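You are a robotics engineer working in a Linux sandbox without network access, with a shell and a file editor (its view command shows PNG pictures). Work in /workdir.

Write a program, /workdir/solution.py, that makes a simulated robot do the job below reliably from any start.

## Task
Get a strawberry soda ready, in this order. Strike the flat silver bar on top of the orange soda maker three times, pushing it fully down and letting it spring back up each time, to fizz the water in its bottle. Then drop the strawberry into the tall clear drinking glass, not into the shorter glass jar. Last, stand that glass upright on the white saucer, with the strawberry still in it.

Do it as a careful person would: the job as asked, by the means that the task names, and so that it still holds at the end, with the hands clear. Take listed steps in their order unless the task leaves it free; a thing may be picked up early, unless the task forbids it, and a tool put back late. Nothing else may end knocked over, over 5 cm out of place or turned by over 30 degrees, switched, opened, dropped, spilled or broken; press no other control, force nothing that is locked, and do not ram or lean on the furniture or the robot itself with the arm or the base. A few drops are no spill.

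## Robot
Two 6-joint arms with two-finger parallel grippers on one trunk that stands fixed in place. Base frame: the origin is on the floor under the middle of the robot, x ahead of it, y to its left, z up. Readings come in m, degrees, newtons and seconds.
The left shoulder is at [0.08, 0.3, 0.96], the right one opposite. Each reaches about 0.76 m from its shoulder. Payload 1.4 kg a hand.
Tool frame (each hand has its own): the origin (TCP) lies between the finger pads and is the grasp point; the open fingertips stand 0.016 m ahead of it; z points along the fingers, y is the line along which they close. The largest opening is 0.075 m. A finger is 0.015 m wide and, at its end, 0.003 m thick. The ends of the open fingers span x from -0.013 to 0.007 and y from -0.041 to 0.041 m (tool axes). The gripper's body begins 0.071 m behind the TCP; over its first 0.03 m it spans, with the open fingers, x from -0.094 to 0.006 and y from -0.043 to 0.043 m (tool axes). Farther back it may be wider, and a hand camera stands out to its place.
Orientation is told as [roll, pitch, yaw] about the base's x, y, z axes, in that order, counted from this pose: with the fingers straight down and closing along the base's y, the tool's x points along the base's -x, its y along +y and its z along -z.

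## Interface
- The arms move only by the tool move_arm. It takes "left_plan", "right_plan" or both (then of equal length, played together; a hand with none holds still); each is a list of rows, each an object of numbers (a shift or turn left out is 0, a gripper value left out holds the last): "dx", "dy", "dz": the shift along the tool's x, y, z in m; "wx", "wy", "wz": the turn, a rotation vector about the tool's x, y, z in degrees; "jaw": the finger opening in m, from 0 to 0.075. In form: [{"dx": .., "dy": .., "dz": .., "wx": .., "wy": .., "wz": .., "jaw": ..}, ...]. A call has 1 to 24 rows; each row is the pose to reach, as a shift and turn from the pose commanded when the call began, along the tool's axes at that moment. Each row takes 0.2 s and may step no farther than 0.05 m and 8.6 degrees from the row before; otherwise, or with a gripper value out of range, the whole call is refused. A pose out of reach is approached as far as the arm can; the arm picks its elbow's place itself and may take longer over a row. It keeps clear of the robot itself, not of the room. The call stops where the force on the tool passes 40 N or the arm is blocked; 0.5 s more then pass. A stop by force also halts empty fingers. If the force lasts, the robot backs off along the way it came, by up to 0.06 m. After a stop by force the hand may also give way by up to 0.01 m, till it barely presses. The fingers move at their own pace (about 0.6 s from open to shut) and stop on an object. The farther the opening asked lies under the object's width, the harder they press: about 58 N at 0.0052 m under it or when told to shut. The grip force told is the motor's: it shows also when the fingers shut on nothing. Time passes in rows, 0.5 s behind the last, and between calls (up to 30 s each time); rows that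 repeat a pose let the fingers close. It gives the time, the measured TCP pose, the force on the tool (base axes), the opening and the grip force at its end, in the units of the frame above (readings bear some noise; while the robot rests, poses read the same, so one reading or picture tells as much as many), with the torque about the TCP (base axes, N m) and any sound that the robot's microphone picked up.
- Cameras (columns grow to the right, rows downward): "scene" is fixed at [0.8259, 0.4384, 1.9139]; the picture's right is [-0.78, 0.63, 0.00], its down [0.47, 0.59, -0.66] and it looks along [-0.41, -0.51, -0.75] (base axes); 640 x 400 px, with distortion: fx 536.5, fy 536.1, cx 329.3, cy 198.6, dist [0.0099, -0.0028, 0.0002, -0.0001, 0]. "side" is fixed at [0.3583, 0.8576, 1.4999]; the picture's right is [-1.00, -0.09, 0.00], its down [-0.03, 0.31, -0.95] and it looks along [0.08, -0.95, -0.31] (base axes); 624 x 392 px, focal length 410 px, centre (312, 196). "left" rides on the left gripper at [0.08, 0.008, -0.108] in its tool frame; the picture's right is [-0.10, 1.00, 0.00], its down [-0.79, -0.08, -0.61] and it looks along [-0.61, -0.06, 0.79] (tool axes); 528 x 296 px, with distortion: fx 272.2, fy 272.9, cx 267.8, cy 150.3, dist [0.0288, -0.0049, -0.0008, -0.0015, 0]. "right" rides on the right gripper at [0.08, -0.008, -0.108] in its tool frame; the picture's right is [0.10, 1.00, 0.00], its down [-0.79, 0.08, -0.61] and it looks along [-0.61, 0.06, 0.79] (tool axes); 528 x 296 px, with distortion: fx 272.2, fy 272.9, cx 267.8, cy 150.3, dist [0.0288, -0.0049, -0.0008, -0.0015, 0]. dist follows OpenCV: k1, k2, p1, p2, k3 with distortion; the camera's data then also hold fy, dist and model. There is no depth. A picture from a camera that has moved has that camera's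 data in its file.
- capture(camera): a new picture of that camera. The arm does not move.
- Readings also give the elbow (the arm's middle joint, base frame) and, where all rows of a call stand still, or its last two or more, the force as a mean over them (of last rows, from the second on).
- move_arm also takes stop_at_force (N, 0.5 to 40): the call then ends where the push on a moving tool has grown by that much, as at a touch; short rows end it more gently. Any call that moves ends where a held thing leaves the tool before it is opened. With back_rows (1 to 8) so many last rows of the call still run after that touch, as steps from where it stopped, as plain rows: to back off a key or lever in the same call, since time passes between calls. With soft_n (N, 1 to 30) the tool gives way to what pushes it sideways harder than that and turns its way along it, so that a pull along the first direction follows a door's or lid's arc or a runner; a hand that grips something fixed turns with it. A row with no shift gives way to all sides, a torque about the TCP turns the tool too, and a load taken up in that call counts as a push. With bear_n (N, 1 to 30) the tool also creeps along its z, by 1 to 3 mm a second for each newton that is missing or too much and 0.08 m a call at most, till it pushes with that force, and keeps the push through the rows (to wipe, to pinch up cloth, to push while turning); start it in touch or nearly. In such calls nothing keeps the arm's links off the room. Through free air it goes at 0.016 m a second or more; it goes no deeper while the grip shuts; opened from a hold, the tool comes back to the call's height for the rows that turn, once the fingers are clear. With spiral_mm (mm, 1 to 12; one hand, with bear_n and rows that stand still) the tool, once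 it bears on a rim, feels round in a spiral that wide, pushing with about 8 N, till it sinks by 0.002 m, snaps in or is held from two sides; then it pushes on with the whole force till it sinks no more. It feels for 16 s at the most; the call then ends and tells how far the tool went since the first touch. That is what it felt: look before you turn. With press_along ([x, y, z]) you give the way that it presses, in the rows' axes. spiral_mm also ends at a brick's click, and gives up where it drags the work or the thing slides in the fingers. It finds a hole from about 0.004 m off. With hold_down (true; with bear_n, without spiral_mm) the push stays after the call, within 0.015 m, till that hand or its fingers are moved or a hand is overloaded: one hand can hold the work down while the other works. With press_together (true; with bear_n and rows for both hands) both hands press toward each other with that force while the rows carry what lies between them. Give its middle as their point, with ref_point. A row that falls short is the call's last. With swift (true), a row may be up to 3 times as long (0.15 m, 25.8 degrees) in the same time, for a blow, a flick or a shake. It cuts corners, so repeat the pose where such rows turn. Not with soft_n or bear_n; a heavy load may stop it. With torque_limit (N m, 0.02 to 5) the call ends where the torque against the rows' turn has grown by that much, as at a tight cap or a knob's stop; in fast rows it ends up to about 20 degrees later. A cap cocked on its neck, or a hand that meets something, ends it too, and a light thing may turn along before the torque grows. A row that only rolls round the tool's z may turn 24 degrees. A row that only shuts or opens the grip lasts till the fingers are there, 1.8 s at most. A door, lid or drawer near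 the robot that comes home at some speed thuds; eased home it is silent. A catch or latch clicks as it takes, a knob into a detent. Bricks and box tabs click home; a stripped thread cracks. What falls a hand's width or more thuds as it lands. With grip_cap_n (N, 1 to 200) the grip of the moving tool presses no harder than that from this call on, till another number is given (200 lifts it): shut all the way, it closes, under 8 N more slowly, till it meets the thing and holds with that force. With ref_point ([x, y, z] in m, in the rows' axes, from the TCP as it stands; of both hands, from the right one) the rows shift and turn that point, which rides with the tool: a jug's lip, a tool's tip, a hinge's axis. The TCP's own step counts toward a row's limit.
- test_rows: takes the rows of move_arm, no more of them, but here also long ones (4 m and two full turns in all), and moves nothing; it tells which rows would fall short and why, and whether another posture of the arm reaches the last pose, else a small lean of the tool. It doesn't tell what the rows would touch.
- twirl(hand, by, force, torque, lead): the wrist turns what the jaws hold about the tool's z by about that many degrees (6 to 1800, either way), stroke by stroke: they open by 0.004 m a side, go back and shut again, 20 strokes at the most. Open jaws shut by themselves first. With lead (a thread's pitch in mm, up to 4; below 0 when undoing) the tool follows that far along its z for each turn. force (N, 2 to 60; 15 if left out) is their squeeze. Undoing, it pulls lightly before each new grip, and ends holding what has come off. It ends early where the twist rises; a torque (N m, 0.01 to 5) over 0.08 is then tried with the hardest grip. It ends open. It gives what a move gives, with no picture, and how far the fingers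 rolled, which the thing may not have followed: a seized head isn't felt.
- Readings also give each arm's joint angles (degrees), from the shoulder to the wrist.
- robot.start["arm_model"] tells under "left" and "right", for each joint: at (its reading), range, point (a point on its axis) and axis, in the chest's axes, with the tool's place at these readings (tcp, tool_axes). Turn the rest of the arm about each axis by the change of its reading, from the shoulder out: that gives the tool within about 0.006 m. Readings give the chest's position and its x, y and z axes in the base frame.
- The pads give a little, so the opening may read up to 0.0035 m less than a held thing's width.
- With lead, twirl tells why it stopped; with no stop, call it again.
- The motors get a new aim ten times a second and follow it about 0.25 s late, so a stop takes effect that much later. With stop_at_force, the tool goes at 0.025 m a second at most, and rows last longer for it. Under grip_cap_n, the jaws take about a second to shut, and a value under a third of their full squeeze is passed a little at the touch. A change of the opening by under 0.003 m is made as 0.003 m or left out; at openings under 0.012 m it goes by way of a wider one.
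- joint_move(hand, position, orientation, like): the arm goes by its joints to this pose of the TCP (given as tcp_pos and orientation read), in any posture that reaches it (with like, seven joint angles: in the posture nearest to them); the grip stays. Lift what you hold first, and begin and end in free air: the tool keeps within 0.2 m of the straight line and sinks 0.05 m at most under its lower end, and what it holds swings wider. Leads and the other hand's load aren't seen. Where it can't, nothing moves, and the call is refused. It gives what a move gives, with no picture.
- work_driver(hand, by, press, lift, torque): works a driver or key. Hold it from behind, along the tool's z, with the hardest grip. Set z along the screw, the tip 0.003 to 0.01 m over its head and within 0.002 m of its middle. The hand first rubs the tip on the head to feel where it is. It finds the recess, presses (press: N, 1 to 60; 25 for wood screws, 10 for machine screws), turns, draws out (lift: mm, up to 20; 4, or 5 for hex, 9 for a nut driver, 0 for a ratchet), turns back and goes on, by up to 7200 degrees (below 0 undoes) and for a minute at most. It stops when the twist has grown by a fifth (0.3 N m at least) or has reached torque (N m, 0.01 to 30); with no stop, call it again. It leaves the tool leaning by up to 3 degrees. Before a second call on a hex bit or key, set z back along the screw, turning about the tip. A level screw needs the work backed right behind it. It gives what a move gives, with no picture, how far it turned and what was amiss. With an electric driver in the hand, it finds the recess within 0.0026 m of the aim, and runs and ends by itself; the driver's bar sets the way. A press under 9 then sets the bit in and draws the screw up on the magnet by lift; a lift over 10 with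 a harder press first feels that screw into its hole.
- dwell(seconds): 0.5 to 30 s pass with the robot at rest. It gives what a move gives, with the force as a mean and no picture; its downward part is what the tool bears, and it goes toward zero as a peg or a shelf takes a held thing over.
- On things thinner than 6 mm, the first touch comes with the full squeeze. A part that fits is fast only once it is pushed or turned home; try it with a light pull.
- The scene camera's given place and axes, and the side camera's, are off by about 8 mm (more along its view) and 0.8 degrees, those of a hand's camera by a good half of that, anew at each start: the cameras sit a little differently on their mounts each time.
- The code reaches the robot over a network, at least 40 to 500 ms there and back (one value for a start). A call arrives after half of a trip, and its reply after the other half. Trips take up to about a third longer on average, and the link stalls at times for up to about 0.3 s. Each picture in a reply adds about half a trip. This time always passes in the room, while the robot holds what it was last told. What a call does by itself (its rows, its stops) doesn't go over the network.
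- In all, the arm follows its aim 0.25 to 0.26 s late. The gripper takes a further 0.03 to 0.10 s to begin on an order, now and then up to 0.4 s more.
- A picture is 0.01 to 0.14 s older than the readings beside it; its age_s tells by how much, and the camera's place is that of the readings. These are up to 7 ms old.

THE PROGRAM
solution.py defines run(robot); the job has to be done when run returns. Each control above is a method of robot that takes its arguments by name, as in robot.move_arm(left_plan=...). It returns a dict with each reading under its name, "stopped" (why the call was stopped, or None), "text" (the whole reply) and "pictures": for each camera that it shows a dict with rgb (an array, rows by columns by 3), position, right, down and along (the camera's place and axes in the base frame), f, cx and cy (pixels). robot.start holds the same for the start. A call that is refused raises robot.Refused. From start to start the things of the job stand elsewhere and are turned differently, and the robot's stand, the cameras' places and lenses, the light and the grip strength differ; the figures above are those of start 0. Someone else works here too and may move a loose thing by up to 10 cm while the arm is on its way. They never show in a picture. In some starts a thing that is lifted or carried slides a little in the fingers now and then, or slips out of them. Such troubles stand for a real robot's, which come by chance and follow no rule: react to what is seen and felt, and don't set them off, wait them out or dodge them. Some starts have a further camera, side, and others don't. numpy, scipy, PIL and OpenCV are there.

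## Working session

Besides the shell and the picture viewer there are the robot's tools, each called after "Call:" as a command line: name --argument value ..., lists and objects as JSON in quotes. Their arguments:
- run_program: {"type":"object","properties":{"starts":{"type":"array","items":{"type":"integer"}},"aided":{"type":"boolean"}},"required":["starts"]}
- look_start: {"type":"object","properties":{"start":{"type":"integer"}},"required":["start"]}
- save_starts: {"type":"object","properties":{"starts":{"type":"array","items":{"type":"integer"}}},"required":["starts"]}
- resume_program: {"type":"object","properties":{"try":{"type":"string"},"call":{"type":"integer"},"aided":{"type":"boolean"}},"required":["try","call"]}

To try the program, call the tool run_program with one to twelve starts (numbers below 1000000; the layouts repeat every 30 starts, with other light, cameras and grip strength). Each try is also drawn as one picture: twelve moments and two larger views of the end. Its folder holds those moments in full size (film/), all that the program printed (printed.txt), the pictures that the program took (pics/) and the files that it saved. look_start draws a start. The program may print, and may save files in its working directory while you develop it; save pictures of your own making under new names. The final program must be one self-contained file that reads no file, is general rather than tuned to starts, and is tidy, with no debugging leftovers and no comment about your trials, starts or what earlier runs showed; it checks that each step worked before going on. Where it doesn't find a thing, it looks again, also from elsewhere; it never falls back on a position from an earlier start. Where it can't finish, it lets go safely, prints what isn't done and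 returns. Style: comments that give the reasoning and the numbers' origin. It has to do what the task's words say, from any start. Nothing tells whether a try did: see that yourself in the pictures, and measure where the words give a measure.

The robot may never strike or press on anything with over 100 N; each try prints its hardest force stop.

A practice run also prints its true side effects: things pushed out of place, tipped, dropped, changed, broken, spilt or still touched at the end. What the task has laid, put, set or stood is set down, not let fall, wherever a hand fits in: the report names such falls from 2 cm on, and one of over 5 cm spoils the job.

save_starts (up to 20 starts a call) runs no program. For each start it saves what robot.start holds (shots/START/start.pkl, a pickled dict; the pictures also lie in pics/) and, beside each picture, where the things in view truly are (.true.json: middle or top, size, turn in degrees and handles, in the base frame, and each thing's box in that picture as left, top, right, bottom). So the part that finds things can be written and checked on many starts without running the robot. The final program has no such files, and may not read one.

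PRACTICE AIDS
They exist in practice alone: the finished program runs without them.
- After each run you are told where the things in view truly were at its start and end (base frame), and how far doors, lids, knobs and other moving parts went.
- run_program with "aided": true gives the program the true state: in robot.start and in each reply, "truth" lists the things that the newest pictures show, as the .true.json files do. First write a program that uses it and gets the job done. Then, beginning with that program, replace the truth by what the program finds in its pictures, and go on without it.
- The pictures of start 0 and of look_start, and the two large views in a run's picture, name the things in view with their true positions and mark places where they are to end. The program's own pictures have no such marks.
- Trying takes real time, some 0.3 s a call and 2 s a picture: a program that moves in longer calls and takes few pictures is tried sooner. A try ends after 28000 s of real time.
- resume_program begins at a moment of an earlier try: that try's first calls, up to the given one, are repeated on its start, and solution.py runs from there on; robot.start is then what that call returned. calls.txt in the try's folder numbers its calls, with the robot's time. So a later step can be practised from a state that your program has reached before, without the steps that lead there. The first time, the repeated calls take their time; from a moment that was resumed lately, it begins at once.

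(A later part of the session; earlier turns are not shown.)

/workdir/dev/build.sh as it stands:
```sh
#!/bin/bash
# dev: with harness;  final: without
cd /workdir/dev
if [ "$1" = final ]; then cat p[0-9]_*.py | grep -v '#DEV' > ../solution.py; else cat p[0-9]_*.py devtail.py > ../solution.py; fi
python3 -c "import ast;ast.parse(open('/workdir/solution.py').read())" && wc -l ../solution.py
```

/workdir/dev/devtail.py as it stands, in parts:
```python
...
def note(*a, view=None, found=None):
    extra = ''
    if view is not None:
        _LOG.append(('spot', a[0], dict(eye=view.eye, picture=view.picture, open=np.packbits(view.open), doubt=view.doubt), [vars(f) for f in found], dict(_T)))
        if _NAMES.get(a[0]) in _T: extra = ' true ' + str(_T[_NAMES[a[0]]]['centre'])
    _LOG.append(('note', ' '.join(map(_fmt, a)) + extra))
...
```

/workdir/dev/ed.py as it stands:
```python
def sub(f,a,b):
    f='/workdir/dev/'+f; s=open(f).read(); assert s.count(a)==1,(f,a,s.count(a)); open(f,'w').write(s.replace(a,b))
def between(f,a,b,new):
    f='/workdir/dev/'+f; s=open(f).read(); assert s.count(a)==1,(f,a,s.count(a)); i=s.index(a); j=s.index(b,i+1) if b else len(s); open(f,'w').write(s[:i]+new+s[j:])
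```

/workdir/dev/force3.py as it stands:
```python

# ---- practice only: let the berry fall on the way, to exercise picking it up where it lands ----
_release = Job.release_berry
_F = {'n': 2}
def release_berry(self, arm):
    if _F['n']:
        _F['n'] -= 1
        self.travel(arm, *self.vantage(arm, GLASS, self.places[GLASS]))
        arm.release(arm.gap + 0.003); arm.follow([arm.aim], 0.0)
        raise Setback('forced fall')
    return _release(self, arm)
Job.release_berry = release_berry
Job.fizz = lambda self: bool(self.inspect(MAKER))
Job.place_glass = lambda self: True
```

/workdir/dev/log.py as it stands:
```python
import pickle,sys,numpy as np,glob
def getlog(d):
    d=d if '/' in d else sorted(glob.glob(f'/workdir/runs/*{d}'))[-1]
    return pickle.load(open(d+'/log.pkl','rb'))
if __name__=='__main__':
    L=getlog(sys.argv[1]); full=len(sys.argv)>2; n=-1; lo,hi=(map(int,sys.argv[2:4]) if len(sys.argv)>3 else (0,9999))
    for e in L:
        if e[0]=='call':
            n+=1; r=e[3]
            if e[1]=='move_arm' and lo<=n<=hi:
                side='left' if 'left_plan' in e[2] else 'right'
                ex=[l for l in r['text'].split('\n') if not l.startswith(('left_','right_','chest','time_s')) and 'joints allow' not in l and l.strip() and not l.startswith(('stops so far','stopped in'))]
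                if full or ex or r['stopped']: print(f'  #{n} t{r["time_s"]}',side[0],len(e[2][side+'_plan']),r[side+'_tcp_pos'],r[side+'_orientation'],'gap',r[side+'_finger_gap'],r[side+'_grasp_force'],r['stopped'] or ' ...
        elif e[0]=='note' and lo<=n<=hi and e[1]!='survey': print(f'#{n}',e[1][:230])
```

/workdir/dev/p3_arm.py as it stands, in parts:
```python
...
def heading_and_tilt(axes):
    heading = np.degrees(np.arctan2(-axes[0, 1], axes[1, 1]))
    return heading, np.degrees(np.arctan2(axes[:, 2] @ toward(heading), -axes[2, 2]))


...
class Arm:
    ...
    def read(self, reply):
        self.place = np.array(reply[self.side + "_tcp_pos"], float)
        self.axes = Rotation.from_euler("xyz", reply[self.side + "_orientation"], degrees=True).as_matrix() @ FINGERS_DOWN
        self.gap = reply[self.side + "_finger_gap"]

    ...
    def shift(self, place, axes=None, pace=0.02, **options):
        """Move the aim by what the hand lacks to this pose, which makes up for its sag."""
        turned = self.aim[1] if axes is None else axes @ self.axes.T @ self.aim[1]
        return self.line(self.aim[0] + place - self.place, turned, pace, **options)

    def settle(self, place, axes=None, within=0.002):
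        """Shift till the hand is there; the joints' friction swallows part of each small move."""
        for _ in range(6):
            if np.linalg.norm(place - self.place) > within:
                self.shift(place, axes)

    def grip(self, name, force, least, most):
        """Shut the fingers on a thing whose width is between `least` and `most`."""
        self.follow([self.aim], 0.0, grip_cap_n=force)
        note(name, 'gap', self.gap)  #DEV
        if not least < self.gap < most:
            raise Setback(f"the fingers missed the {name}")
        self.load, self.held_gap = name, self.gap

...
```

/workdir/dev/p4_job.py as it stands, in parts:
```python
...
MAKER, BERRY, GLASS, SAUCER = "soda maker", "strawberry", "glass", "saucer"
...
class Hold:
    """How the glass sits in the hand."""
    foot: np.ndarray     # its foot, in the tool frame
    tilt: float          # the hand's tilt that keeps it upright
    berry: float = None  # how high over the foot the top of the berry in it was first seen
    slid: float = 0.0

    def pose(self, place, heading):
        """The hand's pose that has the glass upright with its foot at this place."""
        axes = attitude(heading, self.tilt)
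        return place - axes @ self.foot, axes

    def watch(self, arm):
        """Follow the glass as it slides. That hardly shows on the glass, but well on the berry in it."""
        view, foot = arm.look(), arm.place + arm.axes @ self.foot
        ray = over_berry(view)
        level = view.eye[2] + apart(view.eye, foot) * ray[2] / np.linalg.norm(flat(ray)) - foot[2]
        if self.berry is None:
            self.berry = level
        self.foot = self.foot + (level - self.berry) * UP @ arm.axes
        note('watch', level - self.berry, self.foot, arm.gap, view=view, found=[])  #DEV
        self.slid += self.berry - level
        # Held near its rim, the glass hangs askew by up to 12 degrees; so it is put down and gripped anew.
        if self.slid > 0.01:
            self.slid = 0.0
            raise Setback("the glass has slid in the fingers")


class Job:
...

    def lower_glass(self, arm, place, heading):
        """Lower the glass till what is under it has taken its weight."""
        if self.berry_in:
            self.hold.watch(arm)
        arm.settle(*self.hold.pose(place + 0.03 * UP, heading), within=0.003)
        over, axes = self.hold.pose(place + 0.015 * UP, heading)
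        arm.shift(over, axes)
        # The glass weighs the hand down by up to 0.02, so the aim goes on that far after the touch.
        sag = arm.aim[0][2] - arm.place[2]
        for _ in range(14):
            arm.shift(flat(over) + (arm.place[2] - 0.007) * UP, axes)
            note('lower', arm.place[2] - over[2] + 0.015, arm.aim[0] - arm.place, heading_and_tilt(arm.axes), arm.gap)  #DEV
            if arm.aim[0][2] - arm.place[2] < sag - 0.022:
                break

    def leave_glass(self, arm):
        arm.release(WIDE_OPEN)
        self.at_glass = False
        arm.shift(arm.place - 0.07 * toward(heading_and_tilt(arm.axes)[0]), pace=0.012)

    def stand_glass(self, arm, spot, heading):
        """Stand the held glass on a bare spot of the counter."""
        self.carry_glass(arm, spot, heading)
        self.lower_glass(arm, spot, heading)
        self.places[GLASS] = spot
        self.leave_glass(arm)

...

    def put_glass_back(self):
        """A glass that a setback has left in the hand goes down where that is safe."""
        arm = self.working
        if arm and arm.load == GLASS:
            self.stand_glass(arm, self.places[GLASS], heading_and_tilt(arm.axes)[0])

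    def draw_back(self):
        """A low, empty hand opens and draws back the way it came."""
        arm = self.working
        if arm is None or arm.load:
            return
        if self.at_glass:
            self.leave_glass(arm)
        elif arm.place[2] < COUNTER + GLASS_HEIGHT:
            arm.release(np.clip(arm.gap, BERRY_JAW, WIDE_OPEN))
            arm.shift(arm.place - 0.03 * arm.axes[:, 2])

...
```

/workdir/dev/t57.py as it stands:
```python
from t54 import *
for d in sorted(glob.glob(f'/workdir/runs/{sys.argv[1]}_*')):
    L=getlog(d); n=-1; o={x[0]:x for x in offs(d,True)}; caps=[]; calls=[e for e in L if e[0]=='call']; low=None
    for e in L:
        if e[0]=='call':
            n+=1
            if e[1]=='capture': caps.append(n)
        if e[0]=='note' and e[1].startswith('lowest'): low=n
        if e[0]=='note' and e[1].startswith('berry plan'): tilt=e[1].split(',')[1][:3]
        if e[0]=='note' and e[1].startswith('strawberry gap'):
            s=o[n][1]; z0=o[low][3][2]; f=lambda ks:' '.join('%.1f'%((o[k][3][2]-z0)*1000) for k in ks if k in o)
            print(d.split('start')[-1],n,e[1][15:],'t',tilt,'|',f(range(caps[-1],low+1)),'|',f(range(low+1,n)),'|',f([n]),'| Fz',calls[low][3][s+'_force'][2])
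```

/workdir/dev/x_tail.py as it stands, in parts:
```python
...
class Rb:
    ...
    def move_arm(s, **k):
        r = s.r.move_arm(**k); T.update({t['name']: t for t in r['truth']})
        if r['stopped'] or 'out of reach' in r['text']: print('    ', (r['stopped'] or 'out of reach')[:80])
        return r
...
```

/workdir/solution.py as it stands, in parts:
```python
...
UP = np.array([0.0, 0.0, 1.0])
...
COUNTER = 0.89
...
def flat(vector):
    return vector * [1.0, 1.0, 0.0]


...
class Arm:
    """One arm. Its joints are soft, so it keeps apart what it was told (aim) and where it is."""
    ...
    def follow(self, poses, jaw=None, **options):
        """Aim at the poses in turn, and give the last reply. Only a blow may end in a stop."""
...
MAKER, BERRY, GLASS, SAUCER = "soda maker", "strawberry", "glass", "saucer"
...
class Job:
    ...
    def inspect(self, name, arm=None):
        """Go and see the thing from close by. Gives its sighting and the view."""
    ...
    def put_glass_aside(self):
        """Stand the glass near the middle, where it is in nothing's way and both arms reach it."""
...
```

```bash
cd /workdir/dev && cat > /tmp/e.py <<'EOF'
import sys; sys.path.insert(0,'/workdir/dev')
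from ed import *
between('p3_arm.py','    def settle(self','    def grip(self','''    def settle(self, place, axes=None, within=0.002):
        """Shift till the hand is there. Friction swallows small moves, but a turn back may go twice too far."""
        lack = np.zeros(3)
        for _ in range(6):
            before, lack = lack, place - self.place
            if np.linalg.norm(lack) > within:
                self.shift(self.place + (lack / 2 if lack @ before < 0 else lack), axes)

''')
between('p4_job.py','    def lower_glass(self','    def leave_glass(self','''    def lower_glass(self, arm, place, heading):
        """Bring the glass from its carrying height down onto this place."""
        if self.berry_in:
            self.hold.watch(arm)
        arm.settle(*self.hold.pose(place + 0.03 * UP, heading), within=0.003)
        over = self.hold.pose(place + 0.015 * UP, heading)
        arm.shift(*over)
        self.touch_down(arm, *over)

    @staticmethod
    def touch_down(arm, over, axes):
        """Sink straight down from this pose till what is under the glass has taken its weight."""
        # The glass weighs the hand down by up to 0.02, so the aim goes on that far after the touch.
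        sag = arm.aim[0][2] - arm.place[2]
        for _ in range(14):
            arm.shift(flat(over) + (arm.place[2] - 0.007) * UP, axes)
            note('lower', arm.place[2] - over[2] + 0.015, arm.aim[0] - arm.place, heading_and_tilt(arm.axes), arm.gap)  #DEV
            if arm.aim[0][2] - arm.place[2] < sag - 0.022:
                break

''')
between('p4_job.py','    def put_glass_back(self','    def draw_back(self','''    def put_glass_back(self):
        """A glass that a setback has left in the hand goes down where that is safe, or else where it is."""
        arm = self.working
        if arm is None or arm.load != GLASS:
            return
        self.hold.setbacks += 1
        # With no berry in it to watch, a slide shows only when the glass meets the counter and stops the arm.
        if self.berry_in and self.hold.setbacks < 5:
            return self.stand_glass(arm, self.places[GLASS], heading_and_tilt(arm.axes)[0])
        self.places[GLASS] = flat(arm.place + arm.axes @ self.hold.foot) + COUNTER * UP
        with contextlib.suppress(Setback):  # a stop on the way down means that it stands, too
            self.touch_down(arm, arm.place, arm.axes)
        self.leave_glass(arm)

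''')
sub('p4_job.py','''    slid: float = 0.0

''','''    slid: float = 0.0
    setbacks: int = 0

''')
EOF
python3 /tmp/e.py && cat p[0-9]_*.py devtail.py force3.py > ../solution.py && python3 -c "import ast;ast.parse(open('/workdir/solution.py').read())" && echo ok
```

```text
ok
```

Call:
run_program --starts '[41,42]' --aided true

```text
start 41: the program ran to its end; ended at 443 s after 302 calls; force stops 0; side effects: none; picture: runs/031_start41/film.png
truly, at the start (base frame, m): soda maker lever middle [0.716, 0.02, 1.245], turned to -0.0 degrees (shut 0.0, open 8.0); strawberry middle [0.471, 0.039, 0.905], turned 8.0 degrees; water glass middle [0.495, -0.141, 0.945], turned 120.0 degrees; saucer middle [0.424, 0.22, 0.902], turned 73.0 degrees; scrub brush middle [0.46, 0.44, 0.925], turned 90.0 degrees; spoon drawer middle [0.551, -0.335, 0.748], slid to 0.0 (shut 0.0, open 0.359); utensil drawer middle [0.55, 0.25, 0.748], slid to 0.0 (shut 0.0, open 0.359); yogurt jar middle [0.53, 0.58, 0.933], turned -90.0 degrees; ice bin middle [0.66, -0.344, 0.965], turned -90.0 degrees; ice maker water jug middle [0.659, -0.456, 0.995], turned -90.0 degrees; yogurt maker button middle [0.638, 0.53, 0.934], slid to -0.0 (shut 0.0, open 0.004); filtered water jug middle [0.715, 0.3, 0.964], turned -90.0 degrees; gravity water filter middle [0.73, 0.3, 0.989], turned -90.0 degrees; wrap drawer middle [0.545, 0.25, 0.518], slid to 0.0 (shut 0.0, open 0.359)
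truly, at the end (base frame, m): soda maker lever middle [0.716, 0.02, 1.245], turned to -0.0 degrees (shut 0.0, open 8.0); strawberry middle [0.431, 0.094, 0.91], turned 142.0 degrees; water glass middle [0.438, 0.083, 0.945], turned 141.0 degrees; saucer middle [0.424, 0.22, 0.902], turned 73.0 degrees; scrub brush middle [0.46, 0.44, 0.925], turned 90.0 degrees; yogurt jar middle [0.53, 0.58, 0.933], turned -90.0 degrees; berry bowl middle [0.48, -0.7, 0.916], turned 90.0 degrees; yogurt maker button middle [0.638, 0.53, 0.934], slid to -0.0 (shut 0.0, open 0.004); ice maker water jug middle [0.659, -0.456, 0.995], turned -90.0 degrees; yogurt starter cup middle [0.5, 0.74, 0.92], turned 90.0 degrees
truly, parts that move: soda maker lever turns from 0 (shut) to 8 (open) degrees: -0 at the start, -0 to -0 on the way, -0 at the end; spoon drawer slides from 0 (shut) to 359 (open) mm: 0 at the start, 0 to 0 on the way, 0 at the end; utensil drawer slides from 0 (shut) to 359 (open) mm: 0 at the start, 0 to 0 on the way, 0 at the end; yogurt maker button slides from 0 (shut) to 4 (open) mm: -0 at the start, -0 to -0 on the way, -0 at the end; wrap drawer slides from 0 (shut) to 359 (open) mm: 0 at the start, 0 to 0 on the way, 0 at the end; water filter tap turns from 0 (shut) to 90 (open) degrees: -0 at the start, -0 to -0 on the way, -0 at the end; soda maker seal slides from 0 (shut) to 8 (open) mm: -0 at the start, -0 to -0 on the way, -0 at the end; ice maker button slides from 0 (shut) to 4 (open) mm: -0 at the start, -0 to -0 on the way, -0 at the end
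cpu 86

start 42: the program ran to its end; ended at 353 s after 219 calls; force stops 0; side effects: none; picture: runs/031_start42/film.png
truly, at the start (base frame, m): soda maker lever middle [0.766, 0.17, 1.245], turned to -0.0 degrees (shut 0.0, open 8.0); strawberry middle [0.568, 0.193, 0.905], turned -172.0 degrees; water glass middle [0.502, 0.014, 0.945], turned -88.0 degrees; saucer middle [0.479, 0.376, 0.902], turned 109.0 degrees; berry bowl middle [0.53, -0.55, 0.916], turned 90.0 degrees; utensil drawer middle [0.6, 0.4, 0.748], slid to 0.0 (shut 0.0, open 0.359); spoon drawer middle [0.601, -0.185, 0.748], slid to 0.0 (shut 0.0, open 0.359); scrub brush middle [0.51, 0.59, 0.925], turned 90.0 degrees; ice maker water jug middle [0.709, -0.306, 0.995], turned -90.0 degrees; ice bin middle [0.71, -0.194, 0.965], turned -90.0 degrees
truly, at the end (base frame, m): soda maker lever middle [0.766, 0.17, 1.245], turned to -0.0 degrees (shut 0.0, open 8.0); strawberry middle [0.498, 0.019, 0.915], turned 171.0 degrees; water glass middle [0.486, 0.02, 0.945], turned -85.0 degrees; saucer middle [0.479, 0.376, 0.902], turned 109.0 degrees; berry bowl middle [0.53, -0.55, 0.916], turned 90.0 degrees; scrub brush middle [0.51, 0.59, 0.925], turned 90.0 degrees; ice maker button middle [0.676, -0.31, 1.15], slid to -0.0 (shut 0.0, open 0.004)
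truly, parts that move: soda maker lever turns from 0 (shut) to 8 (open) degrees: -0 at the start, -0 to -0 on the way, -0 at the end; utensil drawer slides from 0 (shut) to 359 (open) mm: 0 at the start, 0 to 0 on the way, 0 at the end; spoon drawer slides from 0 (shut) to 359 (open) mm: 0 at the start, 0 to 0 on the way, 0 at the end; soda maker seal slides from 0 (shut) to 8 (open) mm: -0 at the start, -0 to -0 on the way, -0 at the end; ice maker button slides from 0 (shut) to 4 (open) mm: -0 at the start, -0 to -0 on the way, -0 at the end; water filter tap turns from 0 (shut) to 90 (open) degrees: -0 at the start, -0 to -0 on the way, -0 at the end
cpu 46
```

```bash
cd /workdir/dev && python3 summ.py 031; python3 t57.py 031; ./build.sh
```

```text
031_start41 302 calls; lever  | final [16, -138, 43] nudged [] 
    #95 strawberry gap 0.0246; #100 SETBACK forced fall; #124 glass gap 0.0664; #142 SETBACK the glass was in the way; #175 strawberry gap 0.0246; #180 SETBACK forced fall; #209 glass gap 0.0678; #222 SETBACK the glass was in the way; #257 strawberry gap 0.0293; #257 SETBACK the fingers missed the strawberry; #285 strawberry gap 0.0246 cpu 86
031_start42 219 calls; lever  | final [7, -355, 43] nudged [(173, [-18, 5, 0]), (175, [-16, 7, 0])] 
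    #60 strawberry gap 0.0254; #65 SETBACK forced fall; #92 glass gap 0.0659; #109 SETBACK the glass was in the way; #135 strawberry gap 0.0246; #140 SETBACK forced fall; #163 glass gap 0.0655; #178 SETBACK the glass was in the way; #203 strawberry gap 0.0246 cpu 46
41 95 0.0246 t  20 | 12.2 6.5 0.3 0.0 0.1 0.0 | 0.1 -0.4 -0.2 0.4 1.5 | 0.3 | Fz 7.4
41 175 0.0246 t  20 | 14.4 11.0 7.7 3.7 0.3 0.1 0.0 | 0.1 0.1 0.2 0.2 0.3 0.4 0.6 0.7 1.6 | 3.4 | Fz 8.7
41 257 0.0293 t  25 | 21.8 17.8 12.3 7.8 1.1 0.6 0.5 0.3 0.0 | 0.1 0.2 0.2 0.3 0.3 0.5 0.6 1.6 | 1.8 | Fz 8.0
41 285 0.0246 t  20 | 1.2 6.5 4.6 3.3 0.4 0.0 | 0.1 0.2 0.4 0.4 0.5 2.1 | 2.2 | Fz 5.0
42 60 0.0254 t  20 | 13.3 16.3 14.7 9.5 5.2 1.3 0.0 | 0.0 0.1 1.3 | 1.0 | Fz 4.5
42 135 0.0246 t  20 | 8.9 10.9 9.8 5.7 1.0 0.6 0.0 | 0.2 0.5 0.2 0.5 1.4 | 1.0 | Fz 3.9
42 203 0.0246 t  25 | 13.1 12.2 6.1 0.4 0.1 0.0 | -0.1 -0.1 0.0 1.6 | 0.7 | Fz 6.4
1354 ../solution.py
```

```bash
cd /workdir/dev && cat > force4.py <<'EOF'

# ---- practice only: let the held glass slide right down, once empty and once with the berry ----
_settle = Arm.settle
_S = {'hops': 0, 'todo': [False, True], 'job': None}
def settle(self, place, axes=None, within=0.002):
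    _settle(self, place, axes, within)
    if self.load == GLASS and within == 0.008 and _S['job'].berry_in in _S['todo']:
        _S['todo'].remove(_S['job'].berry_in)
        note('SETBACK forced slide')
        self.robot.move_arm(**{self.side + '_plan': [{'jaw': 0.075}] * 3})
        self.follow([self.aim], 0.0, grip_cap_n=25)
Arm.settle = settle
def fizz(self):
    _S['job'] = self
    self.inspect(MAKER)
    if False in _S['todo']: self.put_glass_aside()
    return True
Job.fizz = fizz
EOF
cat p[0-9]_*.py devtail.py force4.py > ../solution.py && python3 -c "import ast;ast.parse(open('/workdir/solution.py').read())" && echo ok
```

```text
ok
```

Call:
run_program --starts '[45,46,47,48]' --aided true

```text
start 45: the program ran to its end; ended at 252 s after 134 calls; force stops 0; side effects: water glass tipped; water glass was dropped, not set down; picture: runs/032_start45/film.png
truly, at the start (base frame, m): soda maker lever middle [0.716, 0.02, 1.245], turned to -0.0 degrees (shut 0.0, open 8.0); strawberry middle [0.367, 0.075, 0.905], turned -79.0 degrees; water glass middle [0.509, -0.048, 0.945], turned 10.0 degrees; saucer middle [0.431, 0.209, 0.902], turned 35.0 degrees; scrub brush middle [0.46, 0.44, 0.925], turned 90.0 degrees; spoon drawer middle [0.551, -0.335, 0.748], slid to 0.0 (shut 0.0, open 0.359); utensil drawer middle [0.55, 0.25, 0.748], slid to 0.0 (shut 0.0, open 0.359); yogurt jar middle [0.53, 0.58, 0.933], turned -90.0 degrees; ice bin middle [0.66, -0.344, 0.965], turned -90.0 degrees; ice maker water jug middle [0.659, -0.456, 0.995], turned -90.0 degrees; yogurt maker button middle [0.638, 0.53, 0.934], slid to -0.0 (shut 0.0, open 0.004); filtered water jug middle [0.715, 0.3, 0.964], turned -90.0 degrees;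 gravity water filter middle [0.73, 0.3, 0.989], turned -90.0 degrees; berry bowl middle [0.48, -0.7, 0.916], turned 90.0 degrees; wrap drawer middle [0.545, 0.25, 0.518], slid to 0.0 (shut 0.0, open 0.359); ice maker button middle [0.626, -0.46, 1.15], slid to -0.0 (shut 0.0, open 0.004)
truly, at the end (base frame, m): soda maker lever middle [0.716, 0.02, 1.245], turned to -0.0 degrees (shut 0.0, open 8.0); strawberry middle [0.367, 0.075, 0.905], turned -79.0 degrees; water glass middle [0.424, -0.1, 0.921], turned -54.0 degrees; saucer middle [0.431, 0.209, 0.902], turned 35.0 degrees; scrub brush middle [0.46, 0.44, 0.925], turned 90.0 degrees; yogurt jar middle [0.53, 0.58, 0.933], turned -90.0 degrees; ice maker button middle [0.626, -0.46, 1.15], slid to -0.0 (shut 0.0, open 0.004); berry bowl middle [0.48, -0.7, 0.916], turned 90.0 degrees; yogurt maker button middle [0.638, 0.53, 0.934], slid to -0.0 (shut 0.0, open 0.004); ice maker water jug middle [0.659, -0.456, 0.995], turned -90.0 degrees; yogurt starter cup middle [0.5, 0.74, 0.92], turned 90.0 degrees
truly, parts that move: soda maker lever turns from 0 (shut) to 8 (open) degrees: -0 at the start, -0 to -0 on the way, -0 at the end; spoon drawer slides from 0 (shut) to 359 (open) mm: 0 at the start, 0 to 0 on the way, 0 at the end; utensil drawer slides from 0 (shut) to 359 (open) mm: 0 at the start, 0 to 0 on the way, 0 at the end; yogurt maker button slides from 0 (shut) to 4 (open) mm: -0 at the start, -0 to -0 on the way, -0 at the end; wrap drawer slides from 0 (shut) to 359 (open) mm: 0 at the start, 0 to 0 on the way, 0 at the end; ice maker button slides from 0 (shut) to 4 (open) mm: -0 at the start, -0 to -0 on the way, -0 at the end; water filter tap turns from 0 (shut) to 90 (open) degrees: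 -0 at the start, -0 to -0 on the way, -0 at the end; soda maker seal slides from 0 (shut) to 8 (open) mm: -0 at the start, -0 to -0 on the way, -0 at the end
Not done: drop the strawberry into the glass; stand the glass on the saucer (the glass is nowhere to be seen).
cpu 114

start 46: the program ran to its end; ended at 203 s after 130 calls; force stops 0; side effects: water glass tipped; picture: runs/032_start46/film.png
truly, at the start (base frame, m): soda maker lever middle [0.716, -0.08, 1.245], turned to -0.0 degrees (shut 0.0, open 8.0); strawberry middle [0.506, -0.059, 0.905], turned 144.0 degrees; water glass middle [0.44, -0.204, 0.945], turned 105.0 degrees; saucer middle [0.434, 0.082, 0.902], turned 167.0 degrees; scrub brush middle [0.46, 0.34, 0.925], turned 90.0 degrees; yogurt jar middle [0.53, 0.48, 0.933], turned -90.0 degrees; spoon drawer middle [0.551, -0.435, 0.748], slid to 0.0 (shut 0.0, open 0.359); utensil drawer middle [0.55, 0.15, 0.748], slid to 0.0 (shut 0.0, open 0.359); yogurt starter cup middle [0.5, 0.64, 0.92], turned 90.0 degrees; ice bin middle [0.66, -0.444, 0.965], turned -90.0 degrees; filtered water jug middle [0.715, 0.2, 0.964], turned -90.0 degrees; gravity water filter middle [0.73, 0.2, 0.989], turned -90.0 degrees; soda maker bottle middle [0.68, -0.08, 1.012], turned -90.0 degrees; yogurt maker middle [0.715, 0.48, 0.955], turned -90.0 degrees
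truly, at the end (base frame, m): soda maker lever middle [0.716, -0.08, 1.245], turned to -0.0 degrees (shut 0.0, open 8.0); strawberry middle [0.506, -0.059, 0.905], turned 144.0 degrees; water glass middle [0.363, -0.247, 0.921], turned 110.0 degrees; saucer middle [0.434, 0.082, 0.902], turned 167.0 degrees; scrub brush middle [0.46, 0.34, 0.925], turned 90.0 degrees; yogurt jar middle [0.53, 0.48, 0.933], turned -90.0 degrees; yogurt starter cup middle [0.5, 0.64, 0.92], turned 90.0 degrees; yogurt maker button middle [0.638, 0.43, 0.934], slid to -0.0 (shut 0.0, open 0.004)
truly, parts that move: soda maker lever turns from 0 (shut) to 8 (open) degrees: -0 at the start, -0 to -0 on the way, -0 at the end; spoon drawer slides from 0 (shut) to 359 (open) mm: 0 at the start, 0 to 0 on the way, 0 at the end; utensil drawer slides from 0 (shut) to 359 (open) mm: 0 at the start, 0 to 0 on the way, 0 at the end; ice maker button slides from 0 (shut) to 4 (open) mm: -0 at the start, -0 to -0 on the way, -0 at the end; soda maker seal slides from 0 (shut) to 8 (open) mm: -0 at the start, -0 to -0 on the way, -0 at the end; yogurt maker button slides from 0 (shut) to 4 (open) mm: -0 at the start, -0 to -0 on the way, -0 at the end; water filter tap turns from 0 (shut) to 90 (open) degrees: -0 at the start, -0 to -0 on the way, -0 at the end; yogurt maker lid turns from 0 (shut) to 100 (open) degrees: -0 at the start, -0 to -0 on the way, -0 at the end
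Traceback (most recent call last):
  File "solution.py", line 1351, in run
    try: _run(_Robot(robot))
         ~~~~^^^^^^^^^^^^^^^
  File "solution.py", line 1301, in run
    job.persist(steps[0][1])
    ~~~~~~~~~~~^^^^^^^^^^^^^
  File "solution.py", line 1275, in persist
    if step():
       ~~~~^^
  File "solution.py", line 1087, in drop_berry
    if self.see_berry_in(*self.inspect(GLASS)):
                          ~~~~~~~~~~~~^^^^^^^
  File "solution.py", line 892, in inspect
    for guess in self.guesses(name):
                 ~~~~~~~~~~~~^^^^^^
  File "solution.py", line 886, in guesses
    yield from self.leads.pop(name)
               ~~~~~~~~~~~~~~^^^^^^
KeyError: 'glass'

cpu 79

start 47: the program ran to its end; ended at 327 s after 224 calls; force stops 2, the hardest at 40 N; side effects: water glass tipped; berry on the floor; berry broken; icer was pushed out of place; icer start was pressed out of turn; water glass was dropped, not set down; picture: runs/032_start47/film.png
truly, at the start (base frame, m): soda maker lever middle [0.716, 0.22, 1.245], turned to -0.0 degrees (shut 0.0, open 8.0); strawberry middle [0.405, 0.244, 0.905], turned -151.0 degrees; water glass middle [0.402, 0.169, 0.945], turned 9.0 degrees; saucer middle [0.508, 0.431, 0.902], turned -36.0 degrees; berry bowl middle [0.48, -0.5, 0.916], turned 90.0 degrees; utensil drawer middle [0.55, 0.45, 0.748], slid to 0.0 (shut 0.0, open 0.359); spoon drawer middle [0.551, -0.135, 0.748], slid to 0.0 (shut 0.0, open 0.359); scrub brush middle [0.46, 0.64, 0.925], turned 90.0 degrees; ice maker water jug middle [0.659, -0.256, 0.995], turned -90.0 degrees; soda maker bottle middle [0.68, 0.22, 1.012], turned -90.0 degrees; ice bin middle [0.66, -0.144, 0.965], turned -90.0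 degrees; ice maker button middle [0.626, -0.26, 1.15], slid to -0.0 (shut 0.0, open 0.004)
truly, at the end (base frame, m): soda maker lever middle [0.716, 0.22, 1.245], turned to -0.0 degrees (shut 0.0, open 8.0); strawberry middle [0.19, -0.178, 0.01], turned -9.0 degrees; saucer middle [0.508, 0.431, 0.902], turned -36.0 degrees; berry bowl middle [0.48, -0.5, 0.916], turned 90.0 degrees; scrub brush middle [0.46, 0.64, 0.925], turned 90.0 degrees; brown egg middle [0.505, -0.731, 0.922], turned 90.0 degrees; blender speed dial middle [0.657, -0.58, 0.975], turned to 0.0 degrees (shut 0.0, open 120.0); ice maker button middle [0.686, -0.329, 1.15], slid to -0.0 (shut 0.0, open 0.004); brown egg middle [0.555, -0.731, 0.922], turned 90.0 degrees
truly, parts that move: soda maker lever turns from 0 (shut) to 8 (open) degrees: -0 at the start, -0 to -0 on the way, -0 at the end; utensil drawer slides from 0 (shut) to 359 (open) mm: 0 at the start, 0 to 0 on the way, 0 at the end; spoon drawer slides from 0 (shut) to 359 (open) mm: 0 at the start, 0 to 0 on the way, 0 at the end; ice maker button slides from 0 (shut) to 4 (open) mm: -0 at the start, -0 to 2.8 on the way, -0 at the end; soda maker seal slides from 0 (shut) to 8 (open) mm: -0 at the start, -0 to -0 on the way, -0 at the end; water filter tap turns from 0 (shut) to 90 (open) degrees: -0 at the start, -0 to -0 on the way, -0 at the end; blender speed dial turns from 0 (shut) to 120 (open) degrees: 0 at the start, 0 to 0 on the way, 0 at the end; yogurt maker button slides from 0 (shut) to 4 (open) mm: -0 at the start, -0 to -0 on the way, -0 at the end
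Not done: drop the strawberry into the glass; stand the glass on the saucer (the glass is nowhere to be seen).
cpu 108

start 48: the program ran to its end; ended at 366 s after 235 calls; force stops 0; side effects: water glass tipped; picture: runs/032_start48/film.png
truly, at the start (base frame, m): soda maker lever middle [0.766, 0.22, 1.245], turned to -0.0 degrees (shut 0.0, open 8.0); strawberry middle [0.542, 0.177, 0.905], turned -80.0 degrees; water glass middle [0.5, 0.055, 0.945], turned -92.0 degrees; saucer middle [0.521, 0.391, 0.902], turned 129.0 degrees; berry bowl middle [0.53, -0.5, 0.916], turned 90.0 degrees; utensil drawer middle [0.6, 0.45, 0.748], slid to 0.0 (shut 0.0, open 0.359); spoon drawer middle [0.601, -0.135, 0.748], slid to 0.0 (shut 0.0, open 0.359); scrub brush middle [0.51, 0.64, 0.925], turned 90.0 degrees; ice maker water jug middle [0.709, -0.256, 0.995], turned -90.0 degrees; soda maker bottle middle [0.73, 0.22, 1.012], turned -90.0 degrees; ice bin middle [0.71, -0.144, 0.965], turned -90.0 degrees
truly, at the end (base frame, m): soda maker lever middle [0.766, 0.22, 1.245], turned to -0.0 degrees (shut 0.0, open 8.0); strawberry middle [0.438, 0.015, 0.906], turned -135.0 degrees; water glass middle [0.424, 0.023, 0.921], turned -118.0 degrees; saucer middle [0.521, 0.391, 0.902], turned 129.0 degrees; berry bowl middle [0.53, -0.5, 0.916], turned 90.0 degrees; scrub brush middle [0.51, 0.64, 0.925], turned 90.0 degrees; ice maker button middle [0.676, -0.26, 1.15], slid to -0.0 (shut 0.0, open 0.004); brown egg middle [0.555, -0.731, 0.922], turned 90.0 degrees
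truly, parts that move: soda maker lever turns from 0 (shut) to 8 (open) degrees: -0 at the start, -0 to -0 on the way, -0 at the end; utensil drawer slides from 0 (shut) to 359 (open) mm: 0 at the start, 0 to 0 on the way, 0 at the end; spoon drawer slides from 0 (shut) to 359 (open) mm: 0 at the start, 0 to 0 on the way, 0 at the end; soda maker seal slides from 0 (shut) to 8 (open) mm: -0 at the start, -0 to -0 on the way, -0 at the end; ice maker button slides from 0 (shut) to 4 (open) mm: -0 at the start, -0 to -0 on the way, -0 at the end; water filter tap turns from 0 (shut) to 90 (open) degrees: -0 at the start, -0 to -0 on the way, -0 at the end; yogurt maker button slides from 0 (shut) to 4 (open) mm: -0 at the start, -0 to -0 on the way, -0 at the end; blender speed dial turns from 0 (shut) to 120 (open) degrees: 0 at the start, 0 to 0 on the way, 0 at the end
Not done: stand the glass on the saucer (the glass is nowhere to be seen).
cpu 96
```

```bash
cd /workdir/dev && cat > t60.py <<'EOF'
from log import *
def dump(run,lo=None,hi=None):
    L=getlog(run); n=-1; on=lo is not None
    if lo is None:
        for e in L:
            if e[0]=='call': n+=1
            elif e[0]=='note' and 'forced slide' in e[1]: lo=n-2; hi=n+int(hi or 25); break
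    n=-1
    for e in L:
        if e[0]=='call':
            n+=1; r=e[3]
            if lo<=n<=hi and e[1]=='move_arm':
                s='left' if 'left_plan' in e[2] else 'right'; g=[t for t in r.get('truth',[]) if t['name']=='water glass']
                print(f' #{n}',s[0],len(e[2][s+'_plan']),r[s+'_tcp_pos'],r[s+'_orientation'],r[s+'_finger_gap'],g and g[0]['centre'],(r['stopped'] or '')[30:70],[l for l in r['text'].split('\n') if 'heard' in l] or '')
        elif e[0]=='note' and lo<=n<=hi and not e[1].startswith(('survey','lower')): print(f'#{n}',e[1][:130])
if __name__=='__main__':
    a=sys.argv[2:]
    dump(sys.argv[1],*(map(int,a) if len(a)==2 else (None,a[0] if a else None)))
EOF
for s in 45 46; do echo == $s; python3 t60.py 032_start$s 24; done
```

```text
== 45
 #61 r 1 [0.5014, -0.0586, 0.943] [-0.1, -55.5, 29.6] 0.0628 [0.509, -0.047, 0.945]  
#61 glass gap 0.0628
 #62 r 3 [0.4933, -0.0634, 0.9604] [0.1, -50.8, 29.4] 0.0628 [0.5, -0.052, 0.96]  
 #63 r 2 [0.5003, -0.0594, 0.9859] [0.0, -54.5, 29.7] 0.0628 [0.507, -0.048, 0.987]  
#63 SETBACK forced slide
 #64 r 3 [0.5052, -0.0568, 0.9936] [0.0, -56.3, 29.7] 0.0748 [0.424, -0.1, 0.921]  
 #65 r 1 [0.5096, -0.0545, 1.0092] [0.0, -58.9, 29.9] 0.0 [0.424, -0.1, 0.921]  
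#65 SETBACK the glass slipped out of the fingers
 #66 r 1 [0.5095, -0.0546, 1.0092] [0.0, -58.8, 30.0] 0.075 [0.424, -0.1, 0.921]  
 #67 r 6 [0.4504, -0.0878, 1.0142] [-0.1, -59.2, 30.0] 0.075 [0.424, -0.1, 0.921]  
 #68 r 2 [0.45, -0.0882, 1.049] [-0.1, -58.6, 30.0] 0.075 [0.424, -0.1, 0.921]  
 #69 r 7 [0.2812, -0.1807, 1.1074] [0.0, -24.7, 28.8] 0.075 [0.424, -0.1, 0.921]  
 #70 r 9 [0.264, -0.4431, 1.1093] [0.1, -25.0, -35.5] 0.075 [0.424, -0.1, 0.921]  
 #71 l 1 [0.2648, 0.4463, 1.1098] [0.2, -25.0, 35.2] 0.075 [0.424, -0.1, 0.921]  
 #72 l 9 [0.2759, 0.1776, 1.1091] [-0.3, -24.7, -29.4] 0.075 [0.424, -0.1, 0.921]  
 #73 l 7 [0.4196, 0.0988, 1.2045] [-0.3, -49.9, -24.1] 0.075 [0.424, -0.1, 0.921]  
#74 soda maker [[[0.7270, 0.0010, 0.8820], 0.7300, 1.0000]] true [0.716, 0.02, 1.245]
 #75 l 6 [0.2799, 0.1772, 1.1115] [0.3, -25.3, -29.3] 0.075 [0.424, -0.1, 0.921]  
 #76 l 9 [0.2644, 0.445, 1.1094] [0.0, -25.0, 35.2] 0.075 [0.424, -0.1, 0.921]  
 #77 r 13 [0.4198, -0.1072, 1.0548] [-0.2, -20.1, 27.8] 0.075 [0.424, -0.1, 0.921]  
#78 glass [[[0.4000, -0.1110, 0.8780], 0.0700, 0.1900], [[0.4840, -0.0570, 0.8720], 0.1100, 0.8900]] true [0.424, -0.1, 0.921]
 #79 r 4 [0.3848, -0.153, 1.0523] [-0.4, -15.0, 48.4] 0.075 [0.424, -0.1, 0.921]  
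#80 glass [[[0.3850, -0.1350, 0.9130], 0.3100, 0.9200], [[0.4320, -0.0970, 0.8920], 0.2200, 1.0000]] true [0.424, -0.1, 0.921]
 #81 r 4 [0.2908, -0.1952, 1.1101] [0.1, -25.2, 24.4] 0.075 [0.424, -0.1, 0.921]  
 #82 r 8 [0.2642, -0.444, 1.108] [-0.4, -25.0, -35.3] 0.075 [0.424, -0.1, 0.921]  
 #83 l 2 [0.2865, 0.4065, 1.1087] [-0.1, -24.8, 25.0] 0.075 [0.424, -0.1, 0.921]  
 #85 l 6 [0.3061, 0.2796, 1.1085] [-0.2, -24.7, -5.0] 0.075 [0.424, -0.1, 0.921]  
 #87 l 5 [0.2691, 0.1647, 1.1098] [-0.3, -24.7, -32.9] 0.075 [0.424, -0.1, 0.921]  
== 46
 #61 r 1 [0.4443, -0.2059, 0.9467] [0.4, -55.2, 13.4] 0.0682 [0.44, -0.204, 0.945]  
#61 glass gap 0.0682
 #62 r 3 [0.4372, -0.2074, 0.9755] [-0.1, -51.7, 13.7] 0.0682 [0.432, -0.207, 0.973]  
 #63 r 1 [0.4438, -0.2061, 0.9895] [-0.2, -54.1, 13.6] 0.0682 [0.439, -0.205, 0.987]  
#63 SETBACK forced slide
 #64 r 3 [0.4481, -0.2049, 0.9972] [-0.2, -56.1, 13.6] 0.075 [0.364, -0.248, 0.921]  
 #65 r 1 [0.4521, -0.2034, 1.0056] [-0.2, -57.5, 13.9] 0.0 [0.363, -0.247, 0.921]  
#65 SETBACK the glass slipped out of the fingers
 #66 r 1 [0.4521, -0.2033, 1.0057] [-0.2, -57.5, 13.8] 0.075 [0.363, -0.247, 0.921]  
 #67 r 6 [0.3896, -0.2192, 1.0142] [-0.2, -59.2, 13.9] 0.075 [0.363, -0.247, 0.921]  
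 #68 r 2 [0.3899, -0.2192, 1.052] [-0.2, -59.2, 13.9] 0.075 [0.363, -0.247, 0.921]  
 #69 r 5 [0.3029, -0.2415, 1.1082] [-0.3, -25.0, 13.8] 0.075 [0.363, -0.247, 0.921]  
 #70 r 2 [0.292, -0.2085, 1.1083] [0.0, -25.0, 21.7] 0.075 [0.363, -0.247, 0.921]  
 #71 r 6 [0.4194, -0.1571, 1.1891] [0.2, -49.6, 17.9] 0.075 [0.363, -0.247, 0.921]  
#72 soda maker [[[0.7350, -0.0850, 0.8710], 0.7500, 1.0000]] true [0.716, -0.08, 1.245]
 #73 r 5 [0.2964, -0.206, 1.1116] [-0.3, -25.6, 21.7] 0.075 [0.363, -0.247, 0.921]  
 #74 r 2 [0.3043, -0.2395, 1.1096] [0.0, -25.1, 14.0] 0.075 [0.363, -0.247, 0.921]  
 #75 r 3 [0.3658, -0.2219, 1.0544] [0.0, -14.6, 14.2] 0.075 [0.363, -0.247, 0.921]  
#76 glass [[[0.3690, -0.2420, 0.8850], 0.1400, 0.4500], [[0.3690, -0.2420, 0.8850], 0.1400, 0.4500]] true [0.363, -0.247, 0.921]
 #77 r 4 [0.3031, -0.2641, 1.0553] [-0.5, -15.3, 34.2] 0.075 [0.363, -0.247, 0.921]  
#78 glass [[[0.3130, -0.2700, 0.8940], 0.2800, 0.7800], [[0.3770, -0.2460, 0.8890], 0.1800, 0.9500]] true [0.363, -0.247, 0.921]
 #79 r 4 [0.309, -0.2624, 1.1071] [0.2, -24.6, 8.4] 0.075 [0.363, -0.247, 0.921]  
 #80 r 6 [0.2665, -0.4407, 1.1092] [-0.1, -25.1, -34.9] 0.075 [0.363, -0.247, 0.921]  
 #81 l 2 [0.2867, 0.4056, 1.1099] [0.0, -25.0, 25.2] 0.075 [0.363, -0.247, 0.921]  
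 #83 l 6 [0.3053, 0.2794, 1.1094] [-0.1, -24.9, -4.4] 0.075 [0.363, -0.247, 0.921]  
 #85 l 5 [0.2689, 0.1636, 1.1101] [0.0, -24.7, -32.7] 0.075 [0.363, -0.247, 0.921]  
```

```bash
cd /workdir/dev && python3 summ.py 032 | cut -c1-900; for s in 47 48; do echo == $s; python3 t60.py 032_start$s 8; done
```

```text
032_start45 134 calls; lever  | final [-7, -309, 19] nudged [] 
    #61 glass gap 0.0628; #63 SETBACK forced slide; #65 SETBACK the glass slipped out of the fingers Not done: drop the strawberry into the glass; stand the glass on the saucer (the glass is nowhere to be seen). cpu 114
032_start46 130 calls; lever  | final [-70, -330, 19] nudged [] 
    #61 glass gap 0.0682; #63 SETBACK forced slide; #65 SETBACK the glass slipped out of the fingers  in self.guesses(name):                  ~~~~~~~~~~~~^^^^^^   File "solution.py", line 886, in guesses     yield from self.leads.pop(name)                ~~~~~~~~~~~~~~^^^^^^ KeyError: 'glass'  cpu 79
032_start47 224 calls; lever  | final [-290, 320, -870] nudged [] 
    #61 glass gap 0.0659; #63 SETBACK forced slide; #65 SETBACK the glass slipped out of the fingers; #152 strawberry gap 0.0254; #160 STOP the force on the tool passed its limit at 40 N ; #160 SETBACK stopped in row 3 (right hand): the force o; #171 STOP the force on the tool passed its limit at 40 N ; #171 SETBACK stopped in row 2 (right hand): the force o Not done: drop the strawberry into the glass; stand the glass on the saucer (the glass is nowhere to be seen). cpu 108
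032_start48 235 calls; lever  | final [-97, -368, 19] nudged [(63, [-1, 0, 0]), (65, [-9, -25, 1])] 
    #60 glass gap 0.0627; #62 SETBACK forced slide; #74 STOP the arm was blocked; #74 SETBACK stopped in row 1 (left hand): the arm was ; #120 strawberry gap 0.0246; #168 glass gap 0.0694; #171 SETBACK forced slide; #173 SETBACK the glass slipped out of the fingers Not done: stand the glass on the saucer (the glass is nowhere to be seen). cpu 96
== 47
 #61 l 1 [0.4035, 0.1659, 0.9646] [0.0, -54.5, -21.1] 0.0659 [0.403, 0.171, 0.945]  
#61 glass gap 0.0659
 #62 l 3 [0.3998, 0.168, 0.9962] [0.1, -52.1, -21.2] 0.0655 [0.398, 0.172, 0.977]  
 #63 l 1 [0.4031, 0.1662, 1.0072] [0.3, -53.4, -21.2] 0.0655 [0.401, 0.171, 0.987]  
#63 SETBACK forced slide
 #64 l 3 [0.4051, 0.1649, 1.0114] [0.4, -54.4, -21.4] 0.0749 [0.301, 0.47, 0.071]  ['heard: thud']
 #65 l 1 [0.4094, 0.1627, 1.0231] [0.2, -56.7, -21.2] 0.0 [0.218, 0.751, 0.032]  
#65 SETBACK the glass slipped out of the fingers
 #66 l 1 [0.4094, 0.1627, 1.0231] [0.2, -56.7, -21.2] 0.0749 [0.218, 0.751, 0.032]  
 #67 l 6 [0.3483, 0.1853, 1.0309] [0.2, -58.0, -21.2] 0.0749 [0.218, 0.751, 0.032]  
 #68 l 5 [0.2914, 0.2074, 1.1083] [-0.3, -25.1, -21.6] 0.0749 [0.218, 0.751, 0.032]  
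 #69 l 2 [0.3061, 0.2656, 1.1099] [0.0, -25.0, -8.0] 0.0749 [0.218, 0.751, 0.032]  
 #70 l 6 [0.4208, 0.2538, 1.2302] [0.1, -49.7, -6.5] 0.0749 [0.218, 0.751, 0.032]  
#71 soda maker [[[0.7640, 0.2290, 0.9020], 0.7300, 1.0000]] true [0.716, 0.22, 1.245]
== 48
 #60 l 1 [0.5012, 0.0634, 0.9374] [-0.1, -55.4, -28.5] 0.0627 [0.5, 0.054, 0.945]  
#60 glass gap 0.0627
 #61 l 3 [0.4926, 0.068, 0.9553] [-0.2, -51.1, -28.5] 0.0627 [0.492, 0.059, 0.961]  
 #62 l 2 [0.5013, 0.0627, 0.9805] [-0.1, -54.6, -28.5] 0.0627 [0.5, 0.055, 0.987]  
#62 SETBACK forced slide
 #63 l 3 [0.5051, 0.0609, 0.9908] [-0.1, -56.8, -28.5] 0.0748 [0.499, 0.055, 0.945]  
 #64 l 1 [0.5051, 0.061, 0.9913] [0.2, -56.8, -29.0] 0.0714 [0.499, 0.056, 0.945]  
 #65 l 2 [0.4988, 0.0348, 0.9928] [0.1, -55.1, -31.5] 0.0714 [0.491, 0.03, 0.946]  
 #66 l 2 [0.5026, 0.0006, 0.9985] [-0.2, -55.5, -34.0] 0.0714 [0.495, -0.005, 0.952]  
 #67 l 1 [0.5041, -0.0027, 0.9914] [0.1, -56.7, -34.3] 0.0714 [0.498, -0.008, 0.945]  
 #68 l 1 [0.5056, -0.0038, 0.9908] [0.2, -57.6, -34.4] 0.0714 [0.499, -0.01, 0.945]  
 #69 l 1 [0.5062, -0.0026, 0.9904] [0.4, -57.8, -34.4] 0.0714 [0.499, -0.01, 0.945]  
 #70 l 1 [0.5056, -0.0028, 0.9905] [0.5, -57.6, -34.6] 0.0714 [0.499, -0.01, 0.945]  
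```

```bash
cd /workdir/dev && cat > t61.py <<'EOF'
from t54 import *
tot=0
for d in sorted(glob.glob('/workdir/runs/0[0-3]*_*')):
    if not os.path.exists(d+'/log.pkl') or '032_' in d: continue
    try: L=getlog(d)
    except Exception: continue
    n=-1; held=None; seq=[]
    for e in L:
        if e[0]=='call':
            n+=1; r=e[3]
            if e[1]=='move_arm': s='left' if 'left_plan' in e[2] else 'right'
            g=[t for t in r.get('truth',[]) if t['name']=='water glass']
            if held and e[1]=='move_arm' and g:
                p,a=pose(r,s)
                if r[s+'_finger_gap']>0.0735 or r[s+'_finger_gap']<0.05:
                    tot+=1
                    z=np.array([x[1] for x in seq]) if seq else np.zeros(1)
                    if z.max()-z[0]>0.012 or r[s+'_finger_gap']<0.05: print(d.split('/')[-1],held,' '.join('%d/%d'%(round((x[1]-z[0])*1000),round((x[2]-0.945)*1000)) for x in seq)[:200],'end',r[s+'_finger_gap'],g[0]['centre'][2])
                    held=None
                else: seq.append((n,p[2]-g[0]['centre'][2],g[0]['centre'][2]))
        elif e[0]=='note' and e[1].startswith('glass gap'): held=n; seq=[]
print(tot)
EOF
python3 t61.py
```

```text
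011_start12 244 0/18 23/17 41/10 40/10 40/10 39/10 39/10 39/10 38/10 38/10 38/10 38/10 38/10 39/9 39/9 38/9 37/9 37/9 36/9 36/9 end 0.0749 0.952
012_start22 174 0/10 2/23 27/1 18/35 19/14 19/17 26/7 26/4 26/6 27/1 26/1 25/1 24/1 24/1 end 0.075 0.945
020_start12 118 0/17 0/39 60/0 59/0 58/0 58/0 57/0 55/1 58/0 59/1 61/15 62/24 61/37 61/31 61/19 61/17 61/5 61/4 60/4 60/4 59/4 end 0.0749 0.945
021_start43 254 0/20 0/44 -1/55 0/44 -1/51 32/9 33/37 32/45 32/29 33/24 32/9 32/6 32/6 32/6 31/6 end 0.0751 0.945
029_start36 141 0/12 -1/44 -2/56 -2/47 31/34 31/27 31/36 32/28 31/19 32/6 31/5 31/5 30/5 30/5 end 0.0749 0.945
77
```

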